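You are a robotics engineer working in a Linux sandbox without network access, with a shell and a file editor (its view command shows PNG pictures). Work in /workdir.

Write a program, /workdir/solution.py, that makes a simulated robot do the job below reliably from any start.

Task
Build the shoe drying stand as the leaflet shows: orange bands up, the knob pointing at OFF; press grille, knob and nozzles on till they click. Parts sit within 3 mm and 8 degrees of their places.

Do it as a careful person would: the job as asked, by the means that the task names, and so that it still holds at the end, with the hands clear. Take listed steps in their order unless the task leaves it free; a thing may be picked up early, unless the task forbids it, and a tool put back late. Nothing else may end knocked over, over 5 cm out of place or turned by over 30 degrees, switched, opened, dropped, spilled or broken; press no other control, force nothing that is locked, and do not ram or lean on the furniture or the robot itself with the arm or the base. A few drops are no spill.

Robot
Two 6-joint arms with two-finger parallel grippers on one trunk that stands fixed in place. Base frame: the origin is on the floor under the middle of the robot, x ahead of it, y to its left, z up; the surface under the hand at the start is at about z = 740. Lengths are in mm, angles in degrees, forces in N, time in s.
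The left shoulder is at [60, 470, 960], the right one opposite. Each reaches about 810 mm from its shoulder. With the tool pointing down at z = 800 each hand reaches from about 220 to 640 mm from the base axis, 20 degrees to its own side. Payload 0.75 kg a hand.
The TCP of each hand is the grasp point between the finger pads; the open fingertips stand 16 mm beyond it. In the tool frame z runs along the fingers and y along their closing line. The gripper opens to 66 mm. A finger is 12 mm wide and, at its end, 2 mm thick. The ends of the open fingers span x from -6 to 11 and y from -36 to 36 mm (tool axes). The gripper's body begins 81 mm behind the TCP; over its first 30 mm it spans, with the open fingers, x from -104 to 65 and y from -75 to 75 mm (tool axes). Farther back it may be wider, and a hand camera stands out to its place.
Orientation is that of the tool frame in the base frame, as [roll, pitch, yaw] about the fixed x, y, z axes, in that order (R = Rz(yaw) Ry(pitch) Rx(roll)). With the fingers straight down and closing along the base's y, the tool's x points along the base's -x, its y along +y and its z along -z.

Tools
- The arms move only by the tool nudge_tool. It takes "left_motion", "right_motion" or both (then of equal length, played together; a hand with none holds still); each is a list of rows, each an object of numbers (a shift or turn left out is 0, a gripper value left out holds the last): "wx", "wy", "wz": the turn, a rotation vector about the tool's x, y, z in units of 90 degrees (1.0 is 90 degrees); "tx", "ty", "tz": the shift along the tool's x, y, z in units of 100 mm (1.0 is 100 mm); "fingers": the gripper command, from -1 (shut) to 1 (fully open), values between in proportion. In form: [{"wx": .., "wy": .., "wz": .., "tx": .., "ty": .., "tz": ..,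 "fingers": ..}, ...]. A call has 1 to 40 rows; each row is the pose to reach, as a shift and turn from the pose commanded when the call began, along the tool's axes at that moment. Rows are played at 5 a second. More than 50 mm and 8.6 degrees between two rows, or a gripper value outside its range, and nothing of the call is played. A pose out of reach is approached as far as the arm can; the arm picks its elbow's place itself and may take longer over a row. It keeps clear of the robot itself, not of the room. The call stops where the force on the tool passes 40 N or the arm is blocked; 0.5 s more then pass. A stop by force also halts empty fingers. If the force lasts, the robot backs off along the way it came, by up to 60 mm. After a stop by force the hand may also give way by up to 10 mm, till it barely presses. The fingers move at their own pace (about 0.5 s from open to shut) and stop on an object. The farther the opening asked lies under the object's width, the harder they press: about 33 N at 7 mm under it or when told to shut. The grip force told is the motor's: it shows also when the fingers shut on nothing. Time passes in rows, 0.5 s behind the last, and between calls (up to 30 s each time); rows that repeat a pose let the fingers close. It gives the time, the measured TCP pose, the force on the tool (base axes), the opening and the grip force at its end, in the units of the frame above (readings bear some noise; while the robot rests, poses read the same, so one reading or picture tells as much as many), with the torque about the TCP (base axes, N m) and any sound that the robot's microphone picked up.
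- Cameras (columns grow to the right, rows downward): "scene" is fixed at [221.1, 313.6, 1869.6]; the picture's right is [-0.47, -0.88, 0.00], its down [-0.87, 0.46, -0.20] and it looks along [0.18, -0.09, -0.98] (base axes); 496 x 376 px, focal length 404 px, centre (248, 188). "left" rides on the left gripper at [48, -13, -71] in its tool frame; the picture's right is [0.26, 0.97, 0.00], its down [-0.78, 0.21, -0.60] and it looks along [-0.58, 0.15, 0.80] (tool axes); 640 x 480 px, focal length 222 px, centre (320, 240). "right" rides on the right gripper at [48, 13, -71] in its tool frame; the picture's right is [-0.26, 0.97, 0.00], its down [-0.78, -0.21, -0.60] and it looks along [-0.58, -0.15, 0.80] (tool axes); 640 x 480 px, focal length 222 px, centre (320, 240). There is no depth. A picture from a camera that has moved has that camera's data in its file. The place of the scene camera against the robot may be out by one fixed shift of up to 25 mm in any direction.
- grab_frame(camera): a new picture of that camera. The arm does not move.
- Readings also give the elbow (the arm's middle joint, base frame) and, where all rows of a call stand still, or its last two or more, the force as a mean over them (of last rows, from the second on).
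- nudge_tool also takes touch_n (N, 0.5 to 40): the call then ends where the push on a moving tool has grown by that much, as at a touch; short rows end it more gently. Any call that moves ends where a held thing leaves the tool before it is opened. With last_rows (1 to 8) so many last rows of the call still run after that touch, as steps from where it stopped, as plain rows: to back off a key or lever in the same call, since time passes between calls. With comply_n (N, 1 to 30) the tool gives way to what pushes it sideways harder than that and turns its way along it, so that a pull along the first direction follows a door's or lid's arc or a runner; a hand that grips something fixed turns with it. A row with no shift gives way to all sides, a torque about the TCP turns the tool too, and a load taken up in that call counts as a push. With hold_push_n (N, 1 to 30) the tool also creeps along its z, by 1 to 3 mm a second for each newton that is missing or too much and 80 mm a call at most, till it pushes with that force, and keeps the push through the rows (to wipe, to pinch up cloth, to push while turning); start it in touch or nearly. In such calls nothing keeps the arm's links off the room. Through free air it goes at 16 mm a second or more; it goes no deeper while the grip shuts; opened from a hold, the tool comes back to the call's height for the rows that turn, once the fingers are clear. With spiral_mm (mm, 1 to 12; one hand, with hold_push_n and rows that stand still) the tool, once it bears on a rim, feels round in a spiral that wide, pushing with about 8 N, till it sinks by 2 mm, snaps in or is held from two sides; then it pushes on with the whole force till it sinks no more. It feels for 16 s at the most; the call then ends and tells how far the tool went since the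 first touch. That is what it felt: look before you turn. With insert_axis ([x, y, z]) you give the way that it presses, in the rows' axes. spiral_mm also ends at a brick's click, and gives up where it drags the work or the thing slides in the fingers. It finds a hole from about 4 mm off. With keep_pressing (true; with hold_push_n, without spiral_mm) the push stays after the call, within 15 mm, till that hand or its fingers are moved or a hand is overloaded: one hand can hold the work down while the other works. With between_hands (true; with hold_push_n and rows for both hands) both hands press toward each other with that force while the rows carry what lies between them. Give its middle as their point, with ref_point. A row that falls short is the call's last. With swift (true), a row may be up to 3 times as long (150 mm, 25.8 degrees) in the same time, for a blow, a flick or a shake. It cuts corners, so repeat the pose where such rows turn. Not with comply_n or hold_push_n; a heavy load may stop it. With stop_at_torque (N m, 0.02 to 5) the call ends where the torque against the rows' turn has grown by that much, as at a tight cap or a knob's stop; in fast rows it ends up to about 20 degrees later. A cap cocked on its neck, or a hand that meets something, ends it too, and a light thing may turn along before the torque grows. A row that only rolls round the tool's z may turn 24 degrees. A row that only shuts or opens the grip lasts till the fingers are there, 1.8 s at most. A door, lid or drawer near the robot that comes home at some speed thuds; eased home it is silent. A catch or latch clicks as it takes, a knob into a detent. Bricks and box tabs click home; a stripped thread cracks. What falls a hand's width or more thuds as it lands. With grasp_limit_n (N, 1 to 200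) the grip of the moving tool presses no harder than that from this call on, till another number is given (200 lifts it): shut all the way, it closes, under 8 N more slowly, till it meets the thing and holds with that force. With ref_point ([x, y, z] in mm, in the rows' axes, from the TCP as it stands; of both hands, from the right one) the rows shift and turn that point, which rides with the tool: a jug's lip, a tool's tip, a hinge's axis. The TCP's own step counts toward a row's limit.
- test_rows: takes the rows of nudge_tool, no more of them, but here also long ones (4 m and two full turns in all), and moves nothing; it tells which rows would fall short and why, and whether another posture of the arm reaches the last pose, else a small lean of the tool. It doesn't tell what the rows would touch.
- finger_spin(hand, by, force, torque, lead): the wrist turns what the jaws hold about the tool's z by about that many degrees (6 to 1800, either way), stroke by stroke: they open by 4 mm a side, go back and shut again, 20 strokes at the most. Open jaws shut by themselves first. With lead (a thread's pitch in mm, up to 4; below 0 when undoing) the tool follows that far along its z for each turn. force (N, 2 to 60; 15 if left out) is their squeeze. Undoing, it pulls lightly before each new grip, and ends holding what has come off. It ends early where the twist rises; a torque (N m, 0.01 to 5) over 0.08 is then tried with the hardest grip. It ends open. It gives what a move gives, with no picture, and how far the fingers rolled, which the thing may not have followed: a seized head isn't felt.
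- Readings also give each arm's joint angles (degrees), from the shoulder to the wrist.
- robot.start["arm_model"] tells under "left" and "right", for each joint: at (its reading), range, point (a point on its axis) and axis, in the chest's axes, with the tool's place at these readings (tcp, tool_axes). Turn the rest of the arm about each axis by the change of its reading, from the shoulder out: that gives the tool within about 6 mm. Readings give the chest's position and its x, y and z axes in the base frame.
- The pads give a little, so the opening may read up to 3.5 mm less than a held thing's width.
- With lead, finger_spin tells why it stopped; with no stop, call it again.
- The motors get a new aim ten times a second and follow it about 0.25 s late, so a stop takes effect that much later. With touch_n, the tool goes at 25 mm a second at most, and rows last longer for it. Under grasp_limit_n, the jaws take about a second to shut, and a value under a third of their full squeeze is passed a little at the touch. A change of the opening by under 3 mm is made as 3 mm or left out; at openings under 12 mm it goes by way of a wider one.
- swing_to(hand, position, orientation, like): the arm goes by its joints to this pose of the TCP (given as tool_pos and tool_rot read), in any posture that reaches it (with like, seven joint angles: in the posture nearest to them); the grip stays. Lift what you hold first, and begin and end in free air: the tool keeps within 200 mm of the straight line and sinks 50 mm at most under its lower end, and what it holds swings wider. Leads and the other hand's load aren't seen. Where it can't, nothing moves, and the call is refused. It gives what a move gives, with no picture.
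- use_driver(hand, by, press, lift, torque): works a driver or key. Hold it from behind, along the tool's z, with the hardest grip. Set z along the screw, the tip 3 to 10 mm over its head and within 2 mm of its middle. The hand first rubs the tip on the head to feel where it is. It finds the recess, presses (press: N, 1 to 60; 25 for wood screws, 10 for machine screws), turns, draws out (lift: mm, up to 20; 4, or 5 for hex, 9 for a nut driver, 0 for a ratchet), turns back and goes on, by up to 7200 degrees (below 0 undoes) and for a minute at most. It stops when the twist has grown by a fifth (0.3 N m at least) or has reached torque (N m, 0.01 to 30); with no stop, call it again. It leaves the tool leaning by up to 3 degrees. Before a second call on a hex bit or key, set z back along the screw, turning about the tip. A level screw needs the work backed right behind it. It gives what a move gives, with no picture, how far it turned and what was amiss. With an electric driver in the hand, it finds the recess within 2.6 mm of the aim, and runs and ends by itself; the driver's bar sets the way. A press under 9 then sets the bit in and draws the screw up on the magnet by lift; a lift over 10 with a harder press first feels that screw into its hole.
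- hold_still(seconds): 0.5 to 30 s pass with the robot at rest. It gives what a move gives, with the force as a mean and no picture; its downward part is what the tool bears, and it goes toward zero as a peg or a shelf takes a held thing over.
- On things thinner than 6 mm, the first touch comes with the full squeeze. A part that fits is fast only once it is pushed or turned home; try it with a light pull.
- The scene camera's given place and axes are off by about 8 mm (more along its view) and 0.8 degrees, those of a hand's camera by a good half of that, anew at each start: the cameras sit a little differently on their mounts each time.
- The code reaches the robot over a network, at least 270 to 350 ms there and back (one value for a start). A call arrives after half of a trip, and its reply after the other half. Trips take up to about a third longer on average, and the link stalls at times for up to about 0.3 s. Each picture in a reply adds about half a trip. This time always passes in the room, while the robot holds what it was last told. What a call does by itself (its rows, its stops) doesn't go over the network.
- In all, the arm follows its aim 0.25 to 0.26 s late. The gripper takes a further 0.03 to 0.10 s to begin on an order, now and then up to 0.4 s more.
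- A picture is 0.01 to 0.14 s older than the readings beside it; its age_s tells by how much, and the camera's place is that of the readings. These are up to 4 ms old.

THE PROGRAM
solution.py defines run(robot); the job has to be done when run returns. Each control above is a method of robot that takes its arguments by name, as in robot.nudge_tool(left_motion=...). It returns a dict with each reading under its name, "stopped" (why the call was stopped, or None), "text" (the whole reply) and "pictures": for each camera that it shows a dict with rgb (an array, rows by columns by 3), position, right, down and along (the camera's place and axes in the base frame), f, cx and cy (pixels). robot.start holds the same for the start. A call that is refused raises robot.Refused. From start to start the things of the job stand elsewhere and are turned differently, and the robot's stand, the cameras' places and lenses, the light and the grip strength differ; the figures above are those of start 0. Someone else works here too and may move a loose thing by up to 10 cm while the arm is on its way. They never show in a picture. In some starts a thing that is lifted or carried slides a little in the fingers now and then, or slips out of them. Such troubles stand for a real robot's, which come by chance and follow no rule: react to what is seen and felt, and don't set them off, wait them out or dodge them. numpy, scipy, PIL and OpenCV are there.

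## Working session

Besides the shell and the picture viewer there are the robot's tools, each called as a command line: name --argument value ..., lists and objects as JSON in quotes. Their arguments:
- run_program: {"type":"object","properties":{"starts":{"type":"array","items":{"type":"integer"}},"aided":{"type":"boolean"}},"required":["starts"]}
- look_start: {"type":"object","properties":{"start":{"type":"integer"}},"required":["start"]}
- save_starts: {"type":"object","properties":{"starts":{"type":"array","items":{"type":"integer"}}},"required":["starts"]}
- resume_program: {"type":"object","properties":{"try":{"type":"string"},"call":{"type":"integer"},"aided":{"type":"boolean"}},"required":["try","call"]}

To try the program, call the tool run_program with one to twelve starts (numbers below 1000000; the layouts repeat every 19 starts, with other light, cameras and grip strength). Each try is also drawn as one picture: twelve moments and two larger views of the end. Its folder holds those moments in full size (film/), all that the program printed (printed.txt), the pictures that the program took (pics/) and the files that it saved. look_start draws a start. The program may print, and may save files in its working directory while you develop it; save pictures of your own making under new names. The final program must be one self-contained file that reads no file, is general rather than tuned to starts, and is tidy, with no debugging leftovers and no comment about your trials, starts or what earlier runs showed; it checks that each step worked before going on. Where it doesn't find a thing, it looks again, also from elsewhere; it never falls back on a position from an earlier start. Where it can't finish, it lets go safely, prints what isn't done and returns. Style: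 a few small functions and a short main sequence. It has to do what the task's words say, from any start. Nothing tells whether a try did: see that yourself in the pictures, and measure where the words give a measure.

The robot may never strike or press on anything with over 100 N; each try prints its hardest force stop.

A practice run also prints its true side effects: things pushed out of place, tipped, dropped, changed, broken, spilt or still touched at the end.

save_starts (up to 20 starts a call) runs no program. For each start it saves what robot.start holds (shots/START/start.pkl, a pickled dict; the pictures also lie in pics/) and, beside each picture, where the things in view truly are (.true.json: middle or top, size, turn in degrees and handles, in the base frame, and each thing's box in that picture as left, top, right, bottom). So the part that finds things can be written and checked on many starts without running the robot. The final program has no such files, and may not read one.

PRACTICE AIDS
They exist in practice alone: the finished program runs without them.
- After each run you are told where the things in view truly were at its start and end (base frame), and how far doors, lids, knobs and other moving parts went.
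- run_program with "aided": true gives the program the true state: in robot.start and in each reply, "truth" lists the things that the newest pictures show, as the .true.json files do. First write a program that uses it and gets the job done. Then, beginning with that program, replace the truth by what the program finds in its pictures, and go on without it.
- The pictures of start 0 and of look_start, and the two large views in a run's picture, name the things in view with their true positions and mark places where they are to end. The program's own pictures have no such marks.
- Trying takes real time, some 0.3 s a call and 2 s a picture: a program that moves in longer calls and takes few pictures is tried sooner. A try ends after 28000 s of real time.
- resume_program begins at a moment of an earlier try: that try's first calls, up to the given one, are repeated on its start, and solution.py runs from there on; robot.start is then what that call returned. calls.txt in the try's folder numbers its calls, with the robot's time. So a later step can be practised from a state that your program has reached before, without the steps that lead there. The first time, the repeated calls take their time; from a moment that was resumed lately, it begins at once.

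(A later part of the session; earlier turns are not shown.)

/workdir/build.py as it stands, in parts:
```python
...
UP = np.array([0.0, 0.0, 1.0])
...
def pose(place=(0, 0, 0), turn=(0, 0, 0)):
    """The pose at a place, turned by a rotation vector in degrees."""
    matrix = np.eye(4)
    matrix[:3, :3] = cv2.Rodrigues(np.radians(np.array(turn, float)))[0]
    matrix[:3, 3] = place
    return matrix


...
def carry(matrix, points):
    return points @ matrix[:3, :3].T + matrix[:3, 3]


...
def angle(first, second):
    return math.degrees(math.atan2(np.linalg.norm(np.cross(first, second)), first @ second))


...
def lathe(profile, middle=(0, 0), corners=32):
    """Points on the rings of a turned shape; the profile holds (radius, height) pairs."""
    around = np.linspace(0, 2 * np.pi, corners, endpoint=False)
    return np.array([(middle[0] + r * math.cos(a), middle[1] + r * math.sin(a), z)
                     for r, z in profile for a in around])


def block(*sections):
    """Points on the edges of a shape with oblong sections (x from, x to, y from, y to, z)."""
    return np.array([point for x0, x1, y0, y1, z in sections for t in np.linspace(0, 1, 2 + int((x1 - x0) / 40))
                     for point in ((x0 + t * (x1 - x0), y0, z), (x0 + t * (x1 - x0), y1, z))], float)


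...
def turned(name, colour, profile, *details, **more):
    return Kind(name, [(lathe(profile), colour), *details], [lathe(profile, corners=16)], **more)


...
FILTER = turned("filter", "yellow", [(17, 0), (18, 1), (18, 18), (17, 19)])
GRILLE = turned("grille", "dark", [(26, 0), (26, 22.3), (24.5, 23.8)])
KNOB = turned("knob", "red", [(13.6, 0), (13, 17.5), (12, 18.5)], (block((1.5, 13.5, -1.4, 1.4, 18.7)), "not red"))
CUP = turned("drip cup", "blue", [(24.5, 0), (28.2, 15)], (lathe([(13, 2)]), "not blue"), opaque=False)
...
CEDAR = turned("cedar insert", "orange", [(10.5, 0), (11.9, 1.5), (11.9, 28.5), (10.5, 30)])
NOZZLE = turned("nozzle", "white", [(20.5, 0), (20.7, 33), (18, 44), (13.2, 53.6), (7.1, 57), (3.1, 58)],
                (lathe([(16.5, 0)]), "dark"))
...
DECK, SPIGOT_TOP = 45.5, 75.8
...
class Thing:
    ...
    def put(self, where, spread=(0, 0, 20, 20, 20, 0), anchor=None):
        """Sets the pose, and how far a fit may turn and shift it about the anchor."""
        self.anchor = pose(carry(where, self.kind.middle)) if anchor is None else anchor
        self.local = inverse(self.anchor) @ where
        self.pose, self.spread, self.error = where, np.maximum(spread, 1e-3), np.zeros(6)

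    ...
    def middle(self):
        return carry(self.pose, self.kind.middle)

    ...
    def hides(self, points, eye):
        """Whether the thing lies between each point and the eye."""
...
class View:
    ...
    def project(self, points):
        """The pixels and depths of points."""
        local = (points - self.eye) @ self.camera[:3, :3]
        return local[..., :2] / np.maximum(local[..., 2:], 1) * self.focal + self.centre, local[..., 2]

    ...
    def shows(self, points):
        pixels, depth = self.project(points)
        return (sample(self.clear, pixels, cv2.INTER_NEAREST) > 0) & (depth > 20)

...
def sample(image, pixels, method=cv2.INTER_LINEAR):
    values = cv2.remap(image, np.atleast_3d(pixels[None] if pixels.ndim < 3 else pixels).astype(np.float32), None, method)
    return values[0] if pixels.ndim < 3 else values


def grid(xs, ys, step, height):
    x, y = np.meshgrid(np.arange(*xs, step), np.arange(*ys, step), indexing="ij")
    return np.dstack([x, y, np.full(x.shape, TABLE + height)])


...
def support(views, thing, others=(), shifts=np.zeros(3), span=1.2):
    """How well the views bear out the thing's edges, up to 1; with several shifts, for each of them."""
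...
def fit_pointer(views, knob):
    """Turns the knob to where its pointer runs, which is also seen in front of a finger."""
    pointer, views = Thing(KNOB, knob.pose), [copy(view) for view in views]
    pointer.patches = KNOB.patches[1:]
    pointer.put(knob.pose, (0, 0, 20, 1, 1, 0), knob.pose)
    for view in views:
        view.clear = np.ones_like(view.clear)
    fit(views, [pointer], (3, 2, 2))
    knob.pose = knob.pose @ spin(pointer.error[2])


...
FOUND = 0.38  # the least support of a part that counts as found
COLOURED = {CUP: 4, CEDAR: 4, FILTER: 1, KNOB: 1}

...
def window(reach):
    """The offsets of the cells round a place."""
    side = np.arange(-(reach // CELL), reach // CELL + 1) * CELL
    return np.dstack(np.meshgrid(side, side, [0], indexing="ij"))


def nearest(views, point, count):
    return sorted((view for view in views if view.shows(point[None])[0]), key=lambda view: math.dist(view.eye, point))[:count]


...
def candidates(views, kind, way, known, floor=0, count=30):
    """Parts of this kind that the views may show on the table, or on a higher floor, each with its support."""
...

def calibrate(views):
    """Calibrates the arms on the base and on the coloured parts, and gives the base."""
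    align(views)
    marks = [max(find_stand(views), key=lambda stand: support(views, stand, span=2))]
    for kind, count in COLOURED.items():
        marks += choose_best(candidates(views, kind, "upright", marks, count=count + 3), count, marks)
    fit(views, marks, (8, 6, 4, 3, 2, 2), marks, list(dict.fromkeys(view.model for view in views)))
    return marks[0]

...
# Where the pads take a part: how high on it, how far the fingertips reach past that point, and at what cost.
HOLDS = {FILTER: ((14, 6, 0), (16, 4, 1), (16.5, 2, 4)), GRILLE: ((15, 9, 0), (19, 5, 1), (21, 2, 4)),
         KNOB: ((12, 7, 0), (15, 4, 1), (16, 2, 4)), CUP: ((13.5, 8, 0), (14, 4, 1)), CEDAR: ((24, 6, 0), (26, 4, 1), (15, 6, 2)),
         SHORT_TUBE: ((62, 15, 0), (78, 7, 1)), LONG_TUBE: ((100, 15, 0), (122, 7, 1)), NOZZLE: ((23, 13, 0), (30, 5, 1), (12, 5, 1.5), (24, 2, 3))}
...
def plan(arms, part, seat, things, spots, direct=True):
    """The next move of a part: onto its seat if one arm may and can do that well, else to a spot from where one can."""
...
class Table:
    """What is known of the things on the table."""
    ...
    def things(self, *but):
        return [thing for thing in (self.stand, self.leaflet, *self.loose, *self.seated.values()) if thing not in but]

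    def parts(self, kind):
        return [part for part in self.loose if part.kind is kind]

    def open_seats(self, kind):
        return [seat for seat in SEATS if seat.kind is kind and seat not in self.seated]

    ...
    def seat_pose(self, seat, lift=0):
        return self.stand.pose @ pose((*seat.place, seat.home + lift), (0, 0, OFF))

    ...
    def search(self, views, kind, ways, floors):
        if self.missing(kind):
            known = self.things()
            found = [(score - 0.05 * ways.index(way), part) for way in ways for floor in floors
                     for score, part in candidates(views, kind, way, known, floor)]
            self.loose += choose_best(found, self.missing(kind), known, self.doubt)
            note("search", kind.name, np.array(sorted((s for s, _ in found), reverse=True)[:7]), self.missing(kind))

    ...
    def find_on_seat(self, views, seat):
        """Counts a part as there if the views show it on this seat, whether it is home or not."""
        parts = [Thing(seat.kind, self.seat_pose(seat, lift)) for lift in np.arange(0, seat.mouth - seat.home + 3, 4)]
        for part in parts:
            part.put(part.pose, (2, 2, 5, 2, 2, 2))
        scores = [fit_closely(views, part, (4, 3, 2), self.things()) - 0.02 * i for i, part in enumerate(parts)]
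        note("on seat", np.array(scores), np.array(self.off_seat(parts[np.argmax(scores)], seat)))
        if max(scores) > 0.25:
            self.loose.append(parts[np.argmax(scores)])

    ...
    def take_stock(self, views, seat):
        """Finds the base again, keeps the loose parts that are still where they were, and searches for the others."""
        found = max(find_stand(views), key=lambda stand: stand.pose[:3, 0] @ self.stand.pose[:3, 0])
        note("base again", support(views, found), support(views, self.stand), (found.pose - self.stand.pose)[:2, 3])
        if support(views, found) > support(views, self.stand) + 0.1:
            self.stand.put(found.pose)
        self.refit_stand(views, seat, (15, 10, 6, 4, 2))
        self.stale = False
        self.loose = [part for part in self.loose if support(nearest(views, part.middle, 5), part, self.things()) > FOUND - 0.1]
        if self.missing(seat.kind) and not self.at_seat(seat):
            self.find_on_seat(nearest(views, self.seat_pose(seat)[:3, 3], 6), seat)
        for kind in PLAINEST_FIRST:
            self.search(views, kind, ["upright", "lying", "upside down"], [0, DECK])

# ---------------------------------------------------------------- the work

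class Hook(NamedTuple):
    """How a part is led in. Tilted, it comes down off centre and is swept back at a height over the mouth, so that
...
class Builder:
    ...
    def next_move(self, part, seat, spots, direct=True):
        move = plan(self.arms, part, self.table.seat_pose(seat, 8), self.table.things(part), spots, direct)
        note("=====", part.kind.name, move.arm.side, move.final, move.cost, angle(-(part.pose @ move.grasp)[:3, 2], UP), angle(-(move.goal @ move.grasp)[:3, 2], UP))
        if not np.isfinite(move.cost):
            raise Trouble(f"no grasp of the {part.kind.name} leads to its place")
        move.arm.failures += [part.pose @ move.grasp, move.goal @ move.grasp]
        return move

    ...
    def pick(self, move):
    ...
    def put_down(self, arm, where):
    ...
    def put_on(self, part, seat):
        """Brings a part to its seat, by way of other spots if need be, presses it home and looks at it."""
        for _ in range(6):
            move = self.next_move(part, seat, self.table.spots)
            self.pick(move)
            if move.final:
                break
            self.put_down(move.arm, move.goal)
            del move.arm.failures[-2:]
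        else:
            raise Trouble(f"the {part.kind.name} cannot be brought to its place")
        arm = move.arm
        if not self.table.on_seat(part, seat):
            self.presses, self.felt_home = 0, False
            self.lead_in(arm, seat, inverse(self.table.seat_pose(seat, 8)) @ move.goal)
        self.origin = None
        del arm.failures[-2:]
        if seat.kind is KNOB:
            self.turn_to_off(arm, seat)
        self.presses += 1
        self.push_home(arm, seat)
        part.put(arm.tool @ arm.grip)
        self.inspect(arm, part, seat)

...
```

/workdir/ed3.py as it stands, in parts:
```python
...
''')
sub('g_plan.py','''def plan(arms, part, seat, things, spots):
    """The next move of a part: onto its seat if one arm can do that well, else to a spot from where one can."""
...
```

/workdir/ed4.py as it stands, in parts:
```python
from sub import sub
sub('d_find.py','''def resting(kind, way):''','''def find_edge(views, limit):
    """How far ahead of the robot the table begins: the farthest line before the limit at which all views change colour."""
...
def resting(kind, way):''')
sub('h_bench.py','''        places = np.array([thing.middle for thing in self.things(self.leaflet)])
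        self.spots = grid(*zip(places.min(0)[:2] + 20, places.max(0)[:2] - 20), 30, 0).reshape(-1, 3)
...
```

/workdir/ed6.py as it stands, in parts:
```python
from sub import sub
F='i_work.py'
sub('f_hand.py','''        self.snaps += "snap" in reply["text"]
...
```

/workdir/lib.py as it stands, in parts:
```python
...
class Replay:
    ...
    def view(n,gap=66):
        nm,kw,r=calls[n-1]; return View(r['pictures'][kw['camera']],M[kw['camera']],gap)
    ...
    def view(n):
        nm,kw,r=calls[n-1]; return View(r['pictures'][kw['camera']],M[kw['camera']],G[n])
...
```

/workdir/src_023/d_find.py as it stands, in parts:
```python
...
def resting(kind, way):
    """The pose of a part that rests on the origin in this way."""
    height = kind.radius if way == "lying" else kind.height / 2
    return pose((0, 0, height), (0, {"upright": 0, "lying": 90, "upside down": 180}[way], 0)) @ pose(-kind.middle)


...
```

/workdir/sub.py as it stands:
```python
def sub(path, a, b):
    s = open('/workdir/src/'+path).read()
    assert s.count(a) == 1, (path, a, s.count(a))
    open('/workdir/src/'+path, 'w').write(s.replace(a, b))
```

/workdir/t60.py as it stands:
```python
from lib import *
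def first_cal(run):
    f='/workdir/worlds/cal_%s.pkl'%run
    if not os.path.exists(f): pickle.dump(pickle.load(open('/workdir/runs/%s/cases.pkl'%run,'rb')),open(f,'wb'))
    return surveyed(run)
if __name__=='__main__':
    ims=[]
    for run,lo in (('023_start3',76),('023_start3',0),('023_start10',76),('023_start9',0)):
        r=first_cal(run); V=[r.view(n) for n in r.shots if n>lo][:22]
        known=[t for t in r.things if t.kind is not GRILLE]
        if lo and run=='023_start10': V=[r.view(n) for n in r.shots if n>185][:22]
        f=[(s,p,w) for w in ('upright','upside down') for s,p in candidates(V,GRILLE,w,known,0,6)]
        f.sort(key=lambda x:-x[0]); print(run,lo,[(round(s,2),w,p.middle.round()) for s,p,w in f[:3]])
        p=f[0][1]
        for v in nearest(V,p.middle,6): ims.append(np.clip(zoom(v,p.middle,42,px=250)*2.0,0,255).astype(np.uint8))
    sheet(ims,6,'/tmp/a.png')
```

View /tmp/a.png

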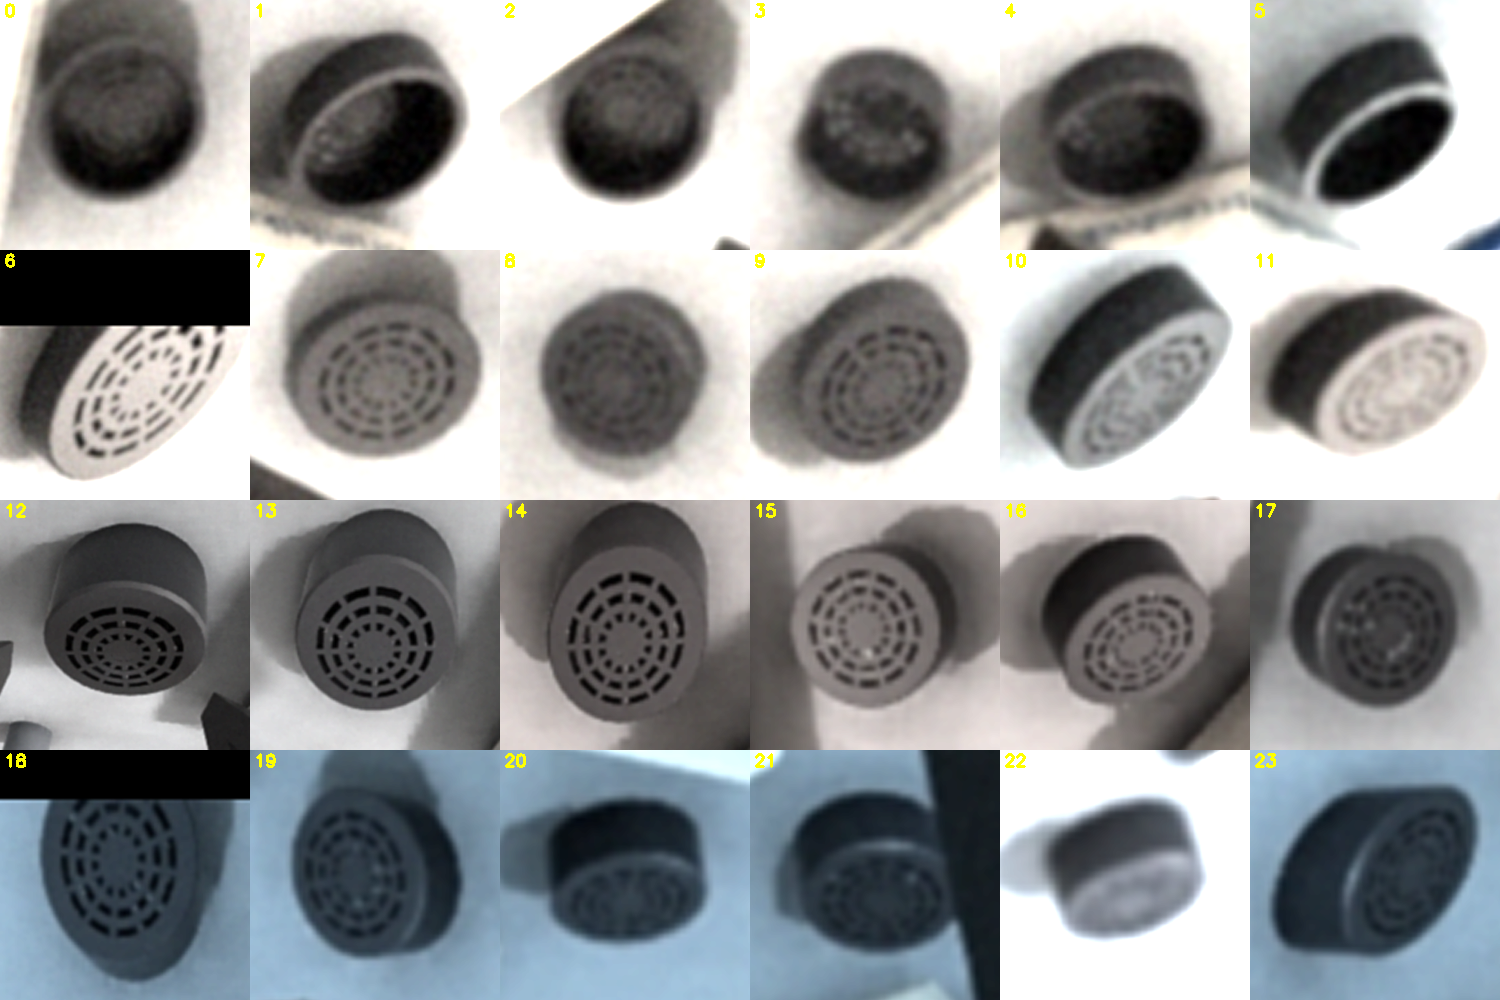

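```bash
cd /workdir && cat > t61.py <<'E'
from t60 import *
HOLES={GRILLE:[(lathe([(22.4,0)]),"dark")],KNOB:[(lathe([(3.3,0)]),"dark")]}
def hole(V,p,where,known,span=1.2):
    t=Thing(p.kind,where); t.patches=HOLES[p.kind]
    return support(V,t,known,window(4)*0.25,span).max()
def both(V,p,known):
    V=nearest(V,p.middle,6); fl=p.pose@pose(2*p.kind.middle,(180,0,0))
    return np.array([hole(V,p,w,known,s) for s in (1.2,2) for w in (p.pose,fl)])
if sys.argv[1]=='0':
  for d in sorted(glob.glob('/workdir/runs/02[0-3]*/rec.pkl')):
    run=d.split('/')[-2]
    try: r=first_cal(run)
    except Exception as e: print(run,'--'); continue
    V=[r.view(n) for n in r.first]
    print(run,*[(p.kind.name,both(V,p,[t for t in r.things if t is not p])) for p in r.things if p.kind in HOLES])
else:
  for run,kind,los in (('023_start3',GRILLE,(76,132,184,239)),('023_start9',KNOB,(158,217,331,446,780,886,1124,1192))):
    r=first_cal(run); known=[t for t in r.things if t.kind not in (kind,FILTER,GRILLE)]
    for lo in los:
        V=[r.view(n) for n in r.shots if n>lo][:22]
        f=[(s,p,w) for w in ('upright','lying') for s,p in candidates(V,kind,w,known,0,3)]
        f.sort(key=lambda x:-x[0]); s,p,w=f[0]
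        print(run,lo,round(s,2),w,p.middle.round(),p.pose[:3,2],both(V,p,known),[(round(float(s),2),w) for s,p,w in f[1:3]])
E
(python t61.py 0 > o1.txt 2>&1 &) ; python t61.py 1 2>&1 | cut -c1-200; sleep 20; cat o1.txt | cut -c1-160
```

```text
023_start3 76 0.76 upright [449. 395. 752.] [0. 0. 1.] [0.   0.75 0.   0.79] [(0.42, 'lying')]
023_start3 132 0.72 upright [451. 394. 752.] [0. 0. 1.] [0.   0.79 0.   0.83] [(0.39, 'lying')]
023_start3 184 0.65 upright [448. 396. 752.] [0. 0. 1.] [0.   0.61 0.   0.68] [(0.42, 'lying')]
023_start3 239 0.7 upright [451. 393. 752.] [0. 0. 1.] [0.   0.74 0.   0.78] [(0.41, 'lying')]
023_start9 158 0.85 lying [337. -16. 754.] [-0.53  0.85  0.  ] [ 0.31 -0.03  0.35 -0.06] [(0.61, 'upright')]
023_start9 217 0.81 lying [336. -16. 754.] [-0.56  0.83  0.  ] [0.44 0.08 0.5  0.13] [(0.34, 'upright')]
023_start9 331 0.59 lying [316. -20. 754.] [ 0.31  0.95 -0.  ] [-0.02  0.   -0.03  0.  ] [(0.48, 'upright'), (0.11, 'upright')]
023_start9 446 0.58 lying [313. -23. 754.] [-0.97 -0.23 -0.  ] [-0.03 -0.03 -0.02 -0.01] [(0.44, 'upright'), (0.15, 'lying')]
023_start9 780 0.7 lying [316. -28. 754.] [-0.85 -0.53  0.  ] [-0.05  0.03 -0.03 -0.02] [(0.62, 'upright')]
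023_start9 886 0.77 lying [320. -33. 754.] [-0.49  0.87  0.  ] [-0.07  0.01 -0.06  0.02] [(0.66, 'upright')]
023_start9 1124 0.8 lying [ 312. -107.  754.] [-0.45 -0.89 -0.  ] [-0.03 -0.05 -0.07 -0.05] [(0.67, 'upright')]
023_start9 1192 0.85 lying [328. -24. 754.] [-0.53  0.85  0.  ] [0.33 0.07 0.39 0.06] [(0.66, 'upright')]
020_start19 ('knob', array([0.  , 0.12, 0.  , 0.13])) ('grille', array([0.  , 0.34, 0.  , 0.51]))
020_start22 ('knob', array([0.  , 0.11, 0.  , 0.09])) ('grille', array([0.  , 0.38, 0.  , 0.46]))
020_start26 ('knob', array([0.  , 0.09, 0.  , 0.11])) ('grille', array([0.  , 0.48, 0.  , 0.56]))
020_start28 ('knob', array([0.  , 0.14, 0.  , 0.14])) ('grille', array([0.  , 0.51, 0.  , 0.45]))
020_start29 ('knob', array([0.  , 0.11, 0.  , 0.01])) ('grille', array([0.  , 0.27, 0.  , 0.43]))
020_start35 ('knob', array([0.  , 0.11, 0.  , 0.08])) ('grille', array([0.  , 0.22, 0.  , 0.34]))
021_start20 ('knob', array([0.  , 0.16, 0.  , 0.14])) ('grille', array([0.  , 0.38, 0.  , 0.42]))
021_start31 ('knob', array([0.  , 0.13, 0.  , 0.11])) ('grille', array([0.  , 0.59, 0.  , 0.62]))
022_start23 --
022_start30 --
022_start32 ('knob', array([0.  , 0.13, 0.  , 0.1 ])) ('grille', array([0.  , 0.17, 0.  , 0.38]))
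022_start33 ('knob', array([0.  , 0.11, 0.  , 0.07])) ('grille', array([0.  , 0.32, 0.  , 0.41]))
022_start34 ('knob', array([0.  , 0.06, 0.  , 0.06])) ('grille', array([0.  , 0.2 , 0.  , 0.35]))
022_start36 ('knob', array([0.  , 0.14, 0.  , 0.11])) ('grille', array([0.  , 0.52, 0.  , 0.57]))
023_start0 ('knob', array([0.  , 0.14, 0.  , 0.12])) ('grille', array([0.  , 0.36, 0.  , 0.52]))
023_start10 ('knob', array([0.  , 0.13, 0.  , 0.13])) ('grille', array([0.  , 0.11, 0.  , 0.28]))
023_start3 ('knob', array([0.  , 0.1 , 0.  , 0.09])) ('grille', array([0.  , 0.36, 0.  , 0.45]))
023_start9 ('knob', array([0. , 0.1, 0. , 0.1])) ('grille', array([0.  , 0.5 , 0.  , 0.56]))
```

```bash
cd /workdir && cat > t62.py <<'E'
from t60 import *
def shade(V,thing,points,normals,known,q=50):
    out=[]
    for v in V:
        W=carry(thing.pose,points); N=normals@thing.pose[:3,:3].T
        rays=v.eye-W; ok=v.shows(W)&((rays*N).sum(1)>0.35*np.linalg.norm(rays,axis=1))
        for o in known: ok[ok]=~o.hides(W[ok],v.eye)
        out.append(np.log(np.percentile(sample(v.rgb,v.project(W[ok])[0]).sum(1),q)+5) if ok.sum()>3 else np.nan)
    return np.array(out)
def measure(V,p,known):
    V=nearest(V,p.middle,6); k=p.kind; res=[]
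    for where in (p.pose,p.pose@pose(2*k.middle,(180,0,0))):
        t=Thing(k,where); down=np.tile(-UP,(32,1))
        if k is GRILLE:
            ring=lathe([(26,12)]); d=shade(V,t,lathe([(20.5,0)]),down,known,30)-shade(V,t,ring,ring*(1,1,0)/26,known)
        else: d=shade(V,t,lathe([(1.2,0)]),down,known,30)-shade(V,t,lathe([(7.5,0)]),down,known)
        res.append(d)
    return res
fmt=lambda res:' | '.join('%5.2f %s'%(np.nanmean(d) if np.isfinite(d).any() else 0,d[np.isfinite(d)].round(1)) for d in res)
if sys.argv[1]=='0':
  for d in sorted(glob.glob('/workdir/runs/02[0-3]*/rec.pkl')):
    run=d.split('/')[-2]
    try: r=first_cal(run)
    except Exception as e: continue
    V=[r.view(n) for n in r.first]
    print(run,*[(p.kind.name,fmt(measure(V,p,[t for t in r.things if t is not p])[1:])) for p in r.things if p.kind in (KNOB,GRILLE)])
else:
  for run,kind,los in (('023_start3',GRILLE,(76,132,184,239)),('023_start9',KNOB,(158,217,331,446,780,886,1124,1192))):
    r=first_cal(run); known=[t for t in r.things if t.kind not in (kind,FILTER,GRILLE)]
    for lo in los:
        V=[r.view(n) for n in r.shots if n>lo][:22]
        f=[(s,p,w) for w in ('upright','lying','upside down') for s,p in candidates(V,kind,w,known,0,1)]
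        f.sort(key=lambda x:-x[0])
        for s,p,w in f[:3]: print(run,lo,round(s,2),w,p.middle.round(),fmt(measure(V,p,known)))
E
(python t62.py 0 > o1.txt 2>&1 &) ; python t62.py 1 2>&1 | cut -c1-200; sleep 15; cat o1.txt | cut -c1-160
```

```text
023_start3 76 0.76 upright [449. 395. 752.]  0.00 [] | -0.07 [ 0.2 -0.7 -0.3  0.5]
023_start3 76 0.74 upside down [450. 394. 752.] -0.09 [-0.  -0.6 -0.4  0.6] |  0.00 []
023_start3 76 0.42 lying [443. 379. 766.]  0.12 [ 0.3  0.6 -0.5] |  0.00 []
023_start3 132 0.75 upside down [451. 394. 752.] -0.25 [-0.3 -0.6 -0.9  0.8] |  0.00 []
023_start3 132 0.72 upright [451. 394. 752.]  0.00 [] | -0.22 [-0.3 -0.5 -0.8  0.7]
023_start3 132 0.39 lying [443. 379. 766.]  0.42 [ 0.3  1.  -0. ] |  0.00 []
023_start3 184 0.71 upside down [451. 393. 752.] -0.74 [-0.8 -0.7 -0.7 -0.8] |  0.00 []
023_start3 184 0.65 upright [448. 396. 752.]  0.00 [] | -0.24 [-0.1  0.2  0.2 -0.8 -0.7]
023_start3 184 0.42 lying [456. 388. 766.] -0.84 [-1.  -0.7] |  0.00 []
023_start3 239 0.71 upside down [451. 393. 752.] -0.43 [-0.6 -0.2 -0.5 -0.5] |  0.00 []
023_start3 239 0.7 upright [451. 393. 752.]  0.00 [] | -0.41 [-0.5 -0.1 -0.5 -0.5]
023_start3 239 0.41 lying [443. 380. 766.]  0.25 [ 0.3  0.8 -0.4] |  0.00 []
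023_start9 158 0.85 lying [337. -16. 754.] -0.77 [-1.5 -0.4 -0.4] |  0.00 []
023_start9 158 0.73 upside down [336. -15. 749.]  0.17 [0.1 0.1 0.1 0.3 0.3 0.2] |  0.00 []
023_start9 158 0.61 upright [336. -15. 749.]  0.00 [] |  0.17 [0.1 0.1 0.1 0.3 0.3 0.2]
023_start9 217 0.81 lying [336. -16. 754.] -1.19 [-1.6 -1.7 -0.3] |  0.00 []
023_start9 217 0.46 upside down [336. -16. 749.]  0.07 [-0.   0.3 -0.  -0.1  0.   0.3] |  0.00 []
023_start9 217 0.34 upright [336. -17. 749.]  0.00 [] | -0.06 [-0.  -0.6 -0.  -0.   0.   0.3]
023_start9 331 0.64 upside down [316. -20. 749.] -0.90 [-0.  -2.1 -1.  -1.  -0.6 -0.7] |  0.00 []
023_start9 331 0.59 lying [316. -20. 754.]  0.00 [] |  0.00 []
023_start9 331 0.48 upright [317. -20. 749.]  0.00 [] | -0.80 [-0.  -2.1 -0.7 -0.8 -0.5 -0.7]
023_start9 446 0.58 lying [313. -23. 754.]  0.00 [] |  0.00 []
023_start9 446 0.57 upside down [313. -22. 749.] -1.08 [-0.1 -2.1 -0.8 -1.1 -1.  -1.4] |  0.00 []
023_start9 446 0.44 upright [312. -24. 749.]  0.00 [] | -0.74 [-0.1 -1.5 -0.3 -0.6 -0.8 -1.2]
023_start9 780 0.82 upside down [318. -27. 749.] -1.19 [-1.9 -2.1 -0.3 -1.  -1.3 -0.6] |  0.00 []
023_start9 780 0.7 lying [316. -28. 754.]  0.05 [0.] | -0.07 [-0.1]
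023_start9 780 0.62 upright [316. -27. 749.]  0.00 [] | -0.96 [-1.4 -1.7 -0.1 -0.9 -1.3 -0.4]
023_start9 886 0.81 upside down [320. -33. 749.] -0.87 [-2.1 -0.2 -1.1 -0.6 -0.5 -0.7] |  0.00 []
023_start9 886 0.77 lying [320. -33. 754.]  0.24 [0.4 0.1] |  0.00 []
023_start9 886 0.66 upright [319. -32. 749.]  0.00 [] | -0.81 [-1.7 -0.4 -1.  -0.7 -0.5 -0.6]
023_start9 1124 0.82 upside down [ 312. -106.  749.] -0.55 [-1.2 -0.9 -1.2  0.2 -0.3  0.1] |  0.00 []
023_start9 1124 0.8 lying [ 312. -107.  754.]  0.02 [ 0. -0.] |  0.35 [0.3]
023_start9 1124 0.67 upright [ 311. -105.  749.]  0.00 [] | -0.60 [-1.2 -0.9 -1.2  0.1 -0.4  0. ]
023_start9 1192 0.85 lying [328. -24. 754.] -0.61 [-1.3 -0.2 -0.3] |  0.00 []
023_start9 1192 0.76 upside down [328. -23. 749.]  0.16 [0.1 0.  0.4 0.  0.3 0.2] |  0.00 []
023_start9 1192 0.66 upright [328. -24. 749.]  0.00 [] |  0.17 [0.1 0.  0.4 0.  0.3 0.2]
020_start19 ('knob', '-0.02 [-0. -0. -0. -0. -0.]') ('grille', ' 0.60 [0.8 0.3 0.7]')
020_start22 ('knob', ' 0.00 [-0. -0. -0.  0.  0.  0.]') ('grille', ' 1.58 [1.6 1.3 1.8 1.7]')
020_start26 ('knob', ' 0.01 [ 0.  0. -0. -0. -0.  0.]') ('grille', ' 0.73 [0.3 0.6 0.8 0.7 1.2]')
020_start28 ('knob', ' 0.01 [-0.  0. -0. -0.  0.  0.]') ('grille', ' 0.78 [0.6 0.3 0.9 1.3]')
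020_start29 ('knob', '-0.01 [ 0. -0. -0. -0. -0. -0.]') ('grille', ' 0.47 [0.6 0.3 0.6 0.4]')
020_start35 ('knob', ' 0.01 [ 0.  -0.   0.   0.1 -0. ]') ('grille', ' 0.62 [0.9 0.3]')
021_start20 ('knob', ' 0.02 [-0.   0.   0.   0.1  0. ]') ('grille', ' 1.10 [1.6 0.2 0.8 1.4 1.4]')
021_start31 ('knob', ' 0.02 [-0.  -0.  -0.   0.   0.1 -0. ]') ('grille', ' 0.57 [0.3 0.3 0.5 0.6 0.9 0.9]')
022_start32 ('knob', ' 0.02 [-0. -0.  0.  0.  0.]') ('grille', ' 0.99 [0.5 0.8 1.7]')
022_start33 ('knob', ' 0.03 [ 0.  -0.   0.   0.  -0.   0.1]') ('grille', ' 1.14 [1.5 1.6 1.3 0.1]')
022_start34 ('knob', ' 0.03 [ 0.  -0.  -0.   0.   0.2]') ('grille', ' 0.74 [0.3 0.2 0.2 1.3 1.5 1. ]')
022_start36 ('knob', '-0.01 [-0.  -0.  -0.   0.  -0.1  0. ]') ('grille', ' 0.64 [0.5 0.4 0.6 0.9 0.3 1.1]')
023_start0 ('knob', ' 0.01 [ 0. -0. -0.  0.  0.  0.]') ('grille', ' 0.87 [1.4 1.1 0.3 0.7]')
023_start10 ('knob', ' 0.00 [ 0. -0. -0.  0.  0. -0.]') ('grille', ' 0.71 [0.7 0.4 0.6 1.1]')
023_start3 ('knob', ' 0.03 [-0.  -0.   0.1  0.   0.1  0. ]') ('grille', ' 1.43 [1.5 1.3 1.5]')
023_start9 ('knob', ' 0.04 [ 0.   0.   0.  -0.   0.   0.1]') ('grille', ' 0.58 [0.5 0.9 0.4 0.9 0.2]')
```

```bash
cd /workdir && cat > t63.py <<'E'
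import glob,re,collections
D=collections.defaultdict(list); S=collections.defaultdict(list)
for f in sorted(glob.glob('/workdir/runs/02[0-9]*/log.txt')):
    kind=None; prev=''
    for l in open(f):
        w=l.split()
        if len(w)>3 and w[2]=='=====': kind=w[3]
        if len(w)>3 and w[2]=='on' and w[3]=='seat':
            m=max(map(float,re.findall(r'\[(.*?)\]',l)[0].split()))
            (S if prev=='stand' else D)[kind].append(round(m,2))
        if len(w)>2 and w[2]!='>>': prev=w[2]
for k in D: print(k,len(D[k]),sorted(D[k])[:8],'median',sorted(D[k])[len(D[k])//2],'| stock',sorted(S[k]))
E
python t63.py; grep -v ">>" runs/023_start0/log.txt | grep -A14 "nozzle left True" | sed -n '14,60p' | cut -c1-130
```

```text
filter 18 [0.64, 0.65, 0.65, 0.65, 0.65, 0.65, 0.66, 0.66] median 0.66 | stock [0.02, 0.09]
grille 20 [0.57, 0.58, 0.69, 0.72, 0.74, 0.76, 0.78, 0.8] median 0.81 | stock [0.24, 0.26, 0.28, 0.32, 0.32, 0.32, 0.34, 0.34, 0.34, 0.34, 0.35, 0.35, 0.35, 0.37]
knob 19 [0.57, 0.62, 0.65, 0.65, 0.66, 0.67, 0.67, 0.68] median 0.69 | stock [0.01, 0.02, 0.03, 0.04, 0.08]
drip 64 [0.59, 0.74, 0.74, 0.75, 0.75, 0.75, 0.75, 0.76] median 0.79 | stock [0.03, 0.04, 0.05, 0.06, 0.08, 0.08, 0.09]
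short 31 [0.63, 0.64, 0.68, 0.69, 0.69, 0.7, 0.71, 0.71] median 0.74 | stock [0.02, 0.03, 0.04, 0.04, 0.04, 0.04, 0.04, 0.07, 0.12, 0.18]
long 30 [0.58, 0.66, 0.68, 0.7, 0.71, 0.72, 0.72, 0.72] median 0.75 | stock [-0.03, 0.01, 0.02]
cedar 61 [0.48, 0.53, 0.55, 0.55, 0.55, 0.55, 0.55, 0.55] median 0.57 | stock [0.02]
nozzle 75 [0.33, 0.37, 0.38, 0.39, 0.39, 0.42, 0.42, 0.44] median 0.58 | stock [-0.01, -0.01, -0.0, -0.0, 0.0, 0.01, 0.01, 0.01, 0.03, 0.07, 0.09, 0.1, 0.37, 0.41, 0.42, 0.45, 0.5]
582 t1489 pressed 16 False 3.45
584 t1493 pressed 22 True -1.55
--
590 t1502 ===== nozzle left True 1.02 42.00 48.00
592 t1513 refit [0.26 0.1  0.15] 0.71
594 t1516 refit [-0.02 -0.07 -0.28] 0.74
597 t1522 closed [-0.58  0.62 -0.81] 37.90
597 t1522 best turn 0 0.58
597 t1522 tilt -180 0.26 5.78
599 t1530 in hand [ 0.12  0.11 -0.03] [-1.32 -1.27 -0.16] 0.70 -20.00 25
599 t1530 stand [0.3  0.42 0.09] 0.56
602 t1543 HOOK nozzle 0 [ 7.4 -1.1  5.2] [-4.2  0.4  1.8] [ 0.9  0.2 -4.4] IN
603 t1544 SKIP PRESS
606 t1548 on seat [0.32 0.36 0.4  0.68 0.66 0.3 ] [ 0.53 14.53  0.92]
606 t1548 ===== nozzle left True 0.05 0.92 0.00
608 t1562 refit [-0.   -0.26 -0.22] 0.56
610 t1565 refit [-0.   -0.45  0.12] 0.72
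612 t1569 closed [ 0.5  -0.48 -0.12] 37.90
612 t1569 best turn 0 0.02
612 t1569 tilt 0 0.67 5.33
614 t1575 in hand [-0.36  0.56  0.24] [-0.04 -0.43  0.64] 0.69 -20.00 25
614 t1575 stand [-0.36 -0.8  -0.04] 0.50
617 t1587 HOOK nozzle 0 [ 5.1 -0.5  8.2] [-4.2 -0.7 -1. ] [-1.6  0.3 -4.1] IN
618 t1588 SKIP PRESS
621 t1592 on seat [0.3  0.35 0.51 0.51 0.5  0.44] [ 0.56 12.04  1.15]
621 t1592 on top left 0.03 12.00
627 t1604 down 10.52
629 t1608 pressed 16 False 3.85
631 t1612 pressed 22 False 3.46
--
641 t1629 ===== nozzle left True 0.09 4.51 0.00
643 t1639 refit [-0.   -0.18  0.92] 0.51
645 t1642 refit [ 0.    0.19 -0.52] 0.51
647 t1647 closed [ 0.38 -0.12  0.23] 39.20
648 t1648 down 6.22
650 t1652 pressed 16 True 2.41
652 t1656 after 2.53
655 t1659 on seat [0.57 0.58 0.51 0.24 0.1  0.07] [0.81 0.08 1.53]
655 t1659 ===== nozzle left True 2.62 18.00 72.00
657 t1666 refit [0.55 0.1  0.56] 0.78
659 t1669 refit [ 0.12 -0.19  0.11] 0.71
661 t1674 closed [-0.28  0.41  0.82] 37.90
661 t1674 best turn 0 1.04
661 t1674 tilt 160 0.41 5.59
663 t1682 in hand [-0.45 -0.08  0.63] [ 1.12 -0.35  1.41] 0.73 -20.00 25
663 t1682 stand [ 0.36  0.4  -0.14] 0.48
666 t1695 HOOK nozzle 0 [5.7 1.6 6.8] [-7.1  0.8 -0.8] [-0.1  1.3 -4.7] IN
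```

```bash
cd /workdir && grep -l "on seat" runs/02*/log.txt | while read f; do grep -v ">>" $f | grep -A1 " stand " | grep "on seat" | awk -v f=$f '{print f, $0}'; done | grep -v "023_start3\|023_start10" | awk '{m=0; for(i=6;i<=NF;i++){v=$i; gsub(/[\[\]]/,"",v); if(v+0>m && v+0<1)m=v+0; if($i ~ /\]/) break}; if(m>0.2) print}' | cut -c1-140
cat > ed7.py <<'E'
from sub import sub
sub('b_things.py','''KNOB = turned("knob", "red", [(13.6, 0), (13, 17.5), (12, 18.5)], (block((1.5, 13.5, -1.4, 1.4, 18.7)), "not red"))''',
'''POINTER = block((1.5, 13.5, -1.4, 1.4, 18.7)), "not red"
KNOB = turned("knob", "red", [(13.6, 0), (13, 17.5), (12, 18.5)], POINTER, (lathe([(3.3, 0)]), "dark"))''')
sub('c_views.py','pointer.patches = KNOB.patches[1:]','pointer.patches = [POINTER]')
sub('d_find.py','''def calibrate(views):''','''def shades(views, thing, points, others):
    """How light the thing is at these points in each view, as a logarithm; nan where the view does not show them."""
    world, levels = carry(thing.pose, points), []
    for view in views:
        seen = view.shows(world) & ~np.any([other.hides(world, view.eye) for other in (thing, *others)], axis=0)
        levels.append(np.percentile(sample(view.rgb, view.project(world[seen])[0]).sum(1), 30) if seen.sum() > 3 else np.nan)
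    return np.log(np.add(levels, 5))


def tell_ends(views, part, others):
    """Turns a part end for end, in the mind, if the hole in its foot shows at its other end. An unseen end counts as half dark."""
    def darkness(where):
        hole, beside = (shades(views, Thing(part.kind, where), lathe([ring]), others) for ring in HOLLOW[part.kind])
        return max((beside - hole)[np.isfinite(beside - hole)], default=0.3)

    ends = [part.pose, part.pose @ pose(2 * part.kind.middle, (180, 0, 0))]
    note("ends", part.kind.name, part.pose[2, 2], np.array([darkness(end) for end in ends]))
    part.put(max(ends, key=darkness))


def calibrate(views):''')
sub('d_find.py','''COLOURED = {''','''HOLLOW = {GRILLE: ((20.5, 0), (26, 12)), KNOB: ((1.2, 0), (7.5, 0))}  # rings in the foot's hole and beside it
COLOURED = {''')
sub('h_bench.py','''        if max(scores) > 0.25:''','''        if max(scores) > (0.47 if seat.kind is GRILLE else 0.25):  # the bare well looks much like the grille''')
sub('h_bench.py','''(score - 0.05 * ways.index(way), part)''','''(score - 0.05 * (way != ways[0]), part)''')
sub('h_bench.py','''["upright", "lying", "upside down"], [0, DECK])
''','''["upright", "lying", "upside down"], [0, DECK])
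        for part in self.loose:
            if part.kind in HOLLOW:
                tell_ends(nearest(views, part.middle, 6), part, self.things(part))
''')
sub('g_plan.py','''GRILLE: ((15, 9, 0), (19, 5, 1), (21, 2, 4)),
         KNOB: ((12, 7, 0), (15, 4, 1), (16, 2, 4)), CUP: ((13.5, 8, 0), (14, 4, 1)), CEDAR''','''GRILLE: ((15, 9, 0), (19, 5, 1), (21, 2, 4), (9, 5, 4)),
         KNOB: ((12, 7, 0), (15, 4, 1), (16, 2, 4), (7, 5, 4)), CUP: ((13.5, 8, 0), (14, 4, 1), (9, 2, 4)),
         CEDAR''')
sub('i_work.py','''        for _ in range(6):
            move = self.next_move(part, seat, self.table.spots)
            self.pick(move)
            if move.final:
                break
            self.put_down(move.arm, move.goal)
            del move.arm.failures[-2:]
''','''        tumbled = part.kind is not NOZZLE and part.pose[2, 2] < 0.9
        for _ in range(6):
            move = self.next_move(part, seat, self.table.spots, direct=not tumbled)
            self.pick(move)
            if move.final:
                break
            self.put_down(move.arm, move.goal)
            del move.arm.failures[-2:]
            if tumbled:  # how it has come to rest is in doubt, so it is searched for anew
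                return self.table.loose.remove(part)
''')
E
python ed7.py
cat > t64.py <<'E'
from t60 import *
import build
def note(*a): LOG.append(a)
build.note=note; LOG=[]
if sys.argv[1]=='0':
  for d in sorted(glob.glob('/workdir/runs/02[0-3]*/rec.pkl')):
    run=d.split('/')[-2]
    try: r=first_cal(run)
    except Exception as e: continue
    V=[r.view(n) for n in r.first]; LOG.clear()
    for p in r.things:
        if p.kind in HOLLOW: tell_ends(nearest(V,p.middle,6),p,[t for t in r.things if t is not p])
    print(run,[(a[1],a[3]) for a in LOG])
else:
  for run,kind,los in (('023_start3',GRILLE,(76,132,184,239)),('023_start9',KNOB,(158,217,331,446,780,886,1124,1192))):
    r=first_cal(run); known=[t for t in r.things if t.kind not in (kind,FILTER,GRILLE)]
    for lo in los:
        V=[r.view(n) for n in r.shots if n>lo][:22]; LOG.clear()
        f=[(s-0.05*(w!='upright'),p,w) for w in ('upright','lying','upside down') for s,p in candidates(V,kind,w,known,0,1)]
        f.sort(key=lambda x:-x[0]); s,p,w=f[0]; tell_ends(nearest(V,p.middle,6),p,known)
        print(run,lo,[(round(float(s),2),w) for s,_,w in f],LOG[0][3],p.pose[:3,2])
E
(python t64.py 0 > o1.txt 2>&1 &) ; python t64.py 1 2>&1 | cut -c1-200; sleep 12; cat o1.txt | cut -c1-160
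```

```text
runs/020_start19/log.txt 503 t1205 on seat [0.43 0.5  0.5  0.47 0.18 0.19] [0.71 6.89 0.4 ]
runs/020_start19/log.txt 544 t1334 on seat [0.4  0.42 0.41 0.38 0.16 0.1 ] [0.34 6.93 0.79]
runs/020_start19/log.txt 588 t1480 on seat [0.41 0.45 0.41 0.45 0.27 0.12] [0.21 6.71 0.41]
runs/020_start29/log.txt 577 t1495 on seat [0.37 0.36 0.35 0.32 0.26 0.14] [0.75 1.07 0.57]
runs/020_start29/log.txt 634 t1682 on seat [0.41 0.4  0.34 0.36 0.29 0.09] [ 1.74 -0.11  3.53]
023_start3 76 [(0.76, 'upright'), (0.69, 'upside down'), (0.37, 'lying')] [0.3  0.76] [-0. -0. -1.]
023_start3 132 [(0.72, 'upright'), (0.7, 'upside down'), (0.34, 'lying')] [0.3  1.34] [-0. -0. -1.]
023_start3 184 [(0.66, 'upside down'), (0.65, 'upright'), (0.37, 'lying')] [1.36 0.3 ] [ 0.  0. -1.]
023_start3 239 [(0.7, 'upright'), (0.66, 'upside down'), (0.36, 'lying')] [0.3  1.15] [-0. -0. -1.]
023_start9 158 [(0.73, 'lying'), (0.61, 'upright'), (0.38, 'upside down')] [1.36 0.01] [-0.53  0.85  0.  ]
023_start9 217 [(0.72, 'lying'), (0.34, 'upright'), (0.3, 'upside down')] [1.71 0.01] [-0.55  0.84  0.  ]
023_start9 331 [(0.58, 'upside down'), (0.48, 'upright'), (0.47, 'lying')] [2.03 0.3 ] [-0. -0. -1.]
023_start9 446 [(0.56, 'upside down'), (0.44, 'upright'), (0.4, 'lying')] [1.96 0.3 ] [-0.  0. -1.]
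023_start9 780 [(0.78, 'upside down'), (0.62, 'upright'), (0.53, 'lying')] [2.  0.3] [-0. -0. -1.]
023_start9 886 [(0.73, 'upside down'), (0.66, 'upright'), (0.61, 'lying')] [2.05 0.3 ] [ 0.  0. -1.]
023_start9 1124 [(0.67, 'upright'), (0.6, 'upside down'), (0.59, 'lying')] [0.3  1.15] [ 0. -0. -1.]
023_start9 1192 [(0.75, 'lying'), (0.66, 'upright'), (0.41, 'upside down')] [ 1.14 -0.05] [-0.52  0.85  0.  ]
020_start19 [('knob', array([0.3 , 0.01])), ('grille', array([0.3 , 0.01]))]
020_start22 [('knob', array([ 0.3, -0. ])), ('grille', array([0.3 , 0.11]))]
020_start26 [('knob', array([0.3 , 0.01])), ('grille', array([ 0.3 , -0.11]))]
020_start28 [('knob', array([ 0.3, -0. ])), ('grille', array([ 0.3 , -0.07]))]
020_start29 [('knob', array([0.3 , 0.01])), ('grille', array([ 0.3 , -0.21]))]
020_start35 [('knob', array([0.3 , 0.01])), ('grille', array([0.3 , 0.35]))]
021_start20 [('knob', array([ 0.3, -0. ])), ('grille', array([0.3 , 0.19]))]
021_start31 [('knob', array([0.3, 0. ])), ('grille', array([ 0.3 , -0.23]))]
022_start32 [('knob', array([0.3, 0. ])), ('grille', array([ 0.3 , -0.01]))]
022_start33 [('knob', array([ 0.3, -0. ])), ('grille', array([ 0.3 , -0.07]))]
022_start34 [('knob', array([0.3 , 0.01])), ('grille', array([ 0.3, -0.1]))]
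022_start36 [('knob', array([0.3 , 0.03])), ('grille', array([ 0.3 , -0.28]))]
023_start0 [('knob', array([ 0.3, -0. ])), ('grille', array([0.3 , 0.05]))]
023_start10 [('knob', array([0.3, 0. ])), ('grille', array([ 0.3, -0.3]))]
023_start3 [('knob', array([0.3 , 0.01])), ('grille', array([0.3, 0.2]))]
023_start9 [('knob', array([ 0.3, -0. ])), ('grille', array([ 0.3, -0.1]))]
```

```bash
cd /workdir && python - <<'E'
from sub import sub
sub('d_find.py','default=0.3)','default=0.55)')
E
cat > t65.py <<'E'
from lib import *
for k in (3,9):
  arms,T=world(k); stand=T[0]
  t=Table.__new__(Table); t.stand,t.leaflet,t.loose,t.seated=T[0],T[1],T[2:],{}
  x,y,_=np.transpose([th.middle for th in t.things(t.leaflet)]); t.spots=grid((x.min()+20,x.max()),(y.min()+20,y.max()-20),30,0).reshape(-1,3)
  for kind in (GRILLE,KNOB,CUP):
    p=t.parts(kind)[0]; old=p.pose; seat=t.open_seats(kind)[0]
    p.put(pose(old[:3,3])@resting(kind,'upside down')); out=[]
    for i in range(4):
        t0=time.time(); m=plan(arms,p,t.seat_pose(seat,8),t.things(p),t.spots,p.pose[2,2]>0.9)
        out.append('%s %s cost %.1f lean %.0f->%.0f z %.1f (%.0fs)'%(m.arm.side,m.final,m.cost,angle(-(p.pose@m.grasp)[:3,2],UP),angle(-(m.goal@m.grasp)[:3,2],UP),m.goal[2,2],time.time()-t0))
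        if m.final or not np.isfinite(m.cost): break
        p.put(m.goal)
    print(k,kind.name,out); p.put(old)
E
python t65.py 2>&1 | cut -c1-260
```

```text
3 grille ['left False cost 11.6 lean 45->45 z 0.0 (16s)', 'left False cost 2.6 lean 0->0 z 0.0 (3s)', 'left False cost 2.6 lean 0->0 z 0.0 (3s)', 'left False cost 2.6 lean 0->0 z 0.0 (3s)']
3 knob ['left True cost inf lean 180->0 z 1.0 (17s)']
3 drip cup ['right False cost 14.1 lean 20->70 z 0.0 (3s)', 'right False cost 2.7 lean 0->0 z 0.0 (2s)', 'right False cost 2.4 lean 45->45 z 1.0 (2s)', 'left True cost 0.0 lean 0->0 z 1.0 (1s)']
9 grille ['left False cost 12.6 lean 45->45 z 0.0 (15s)', 'left False cost 2.7 lean 42->48 z 1.0 (3s)', 'left True cost 0.3 lean 0->0 z 1.0 (2s)']
9 knob ['left True cost inf lean 180->0 z 1.0 (18s)']
9 drip cup ['right False cost 13.4 lean 36->54 z -0.0 (3s)', 'right False cost 2.6 lean 0->0 z 0.0 (5s)', 'right False cost 2.6 lean 0->0 z 0.0 (5s)', 'right False cost 2.6 lean 0->0 z 0.0 (5s)']
```

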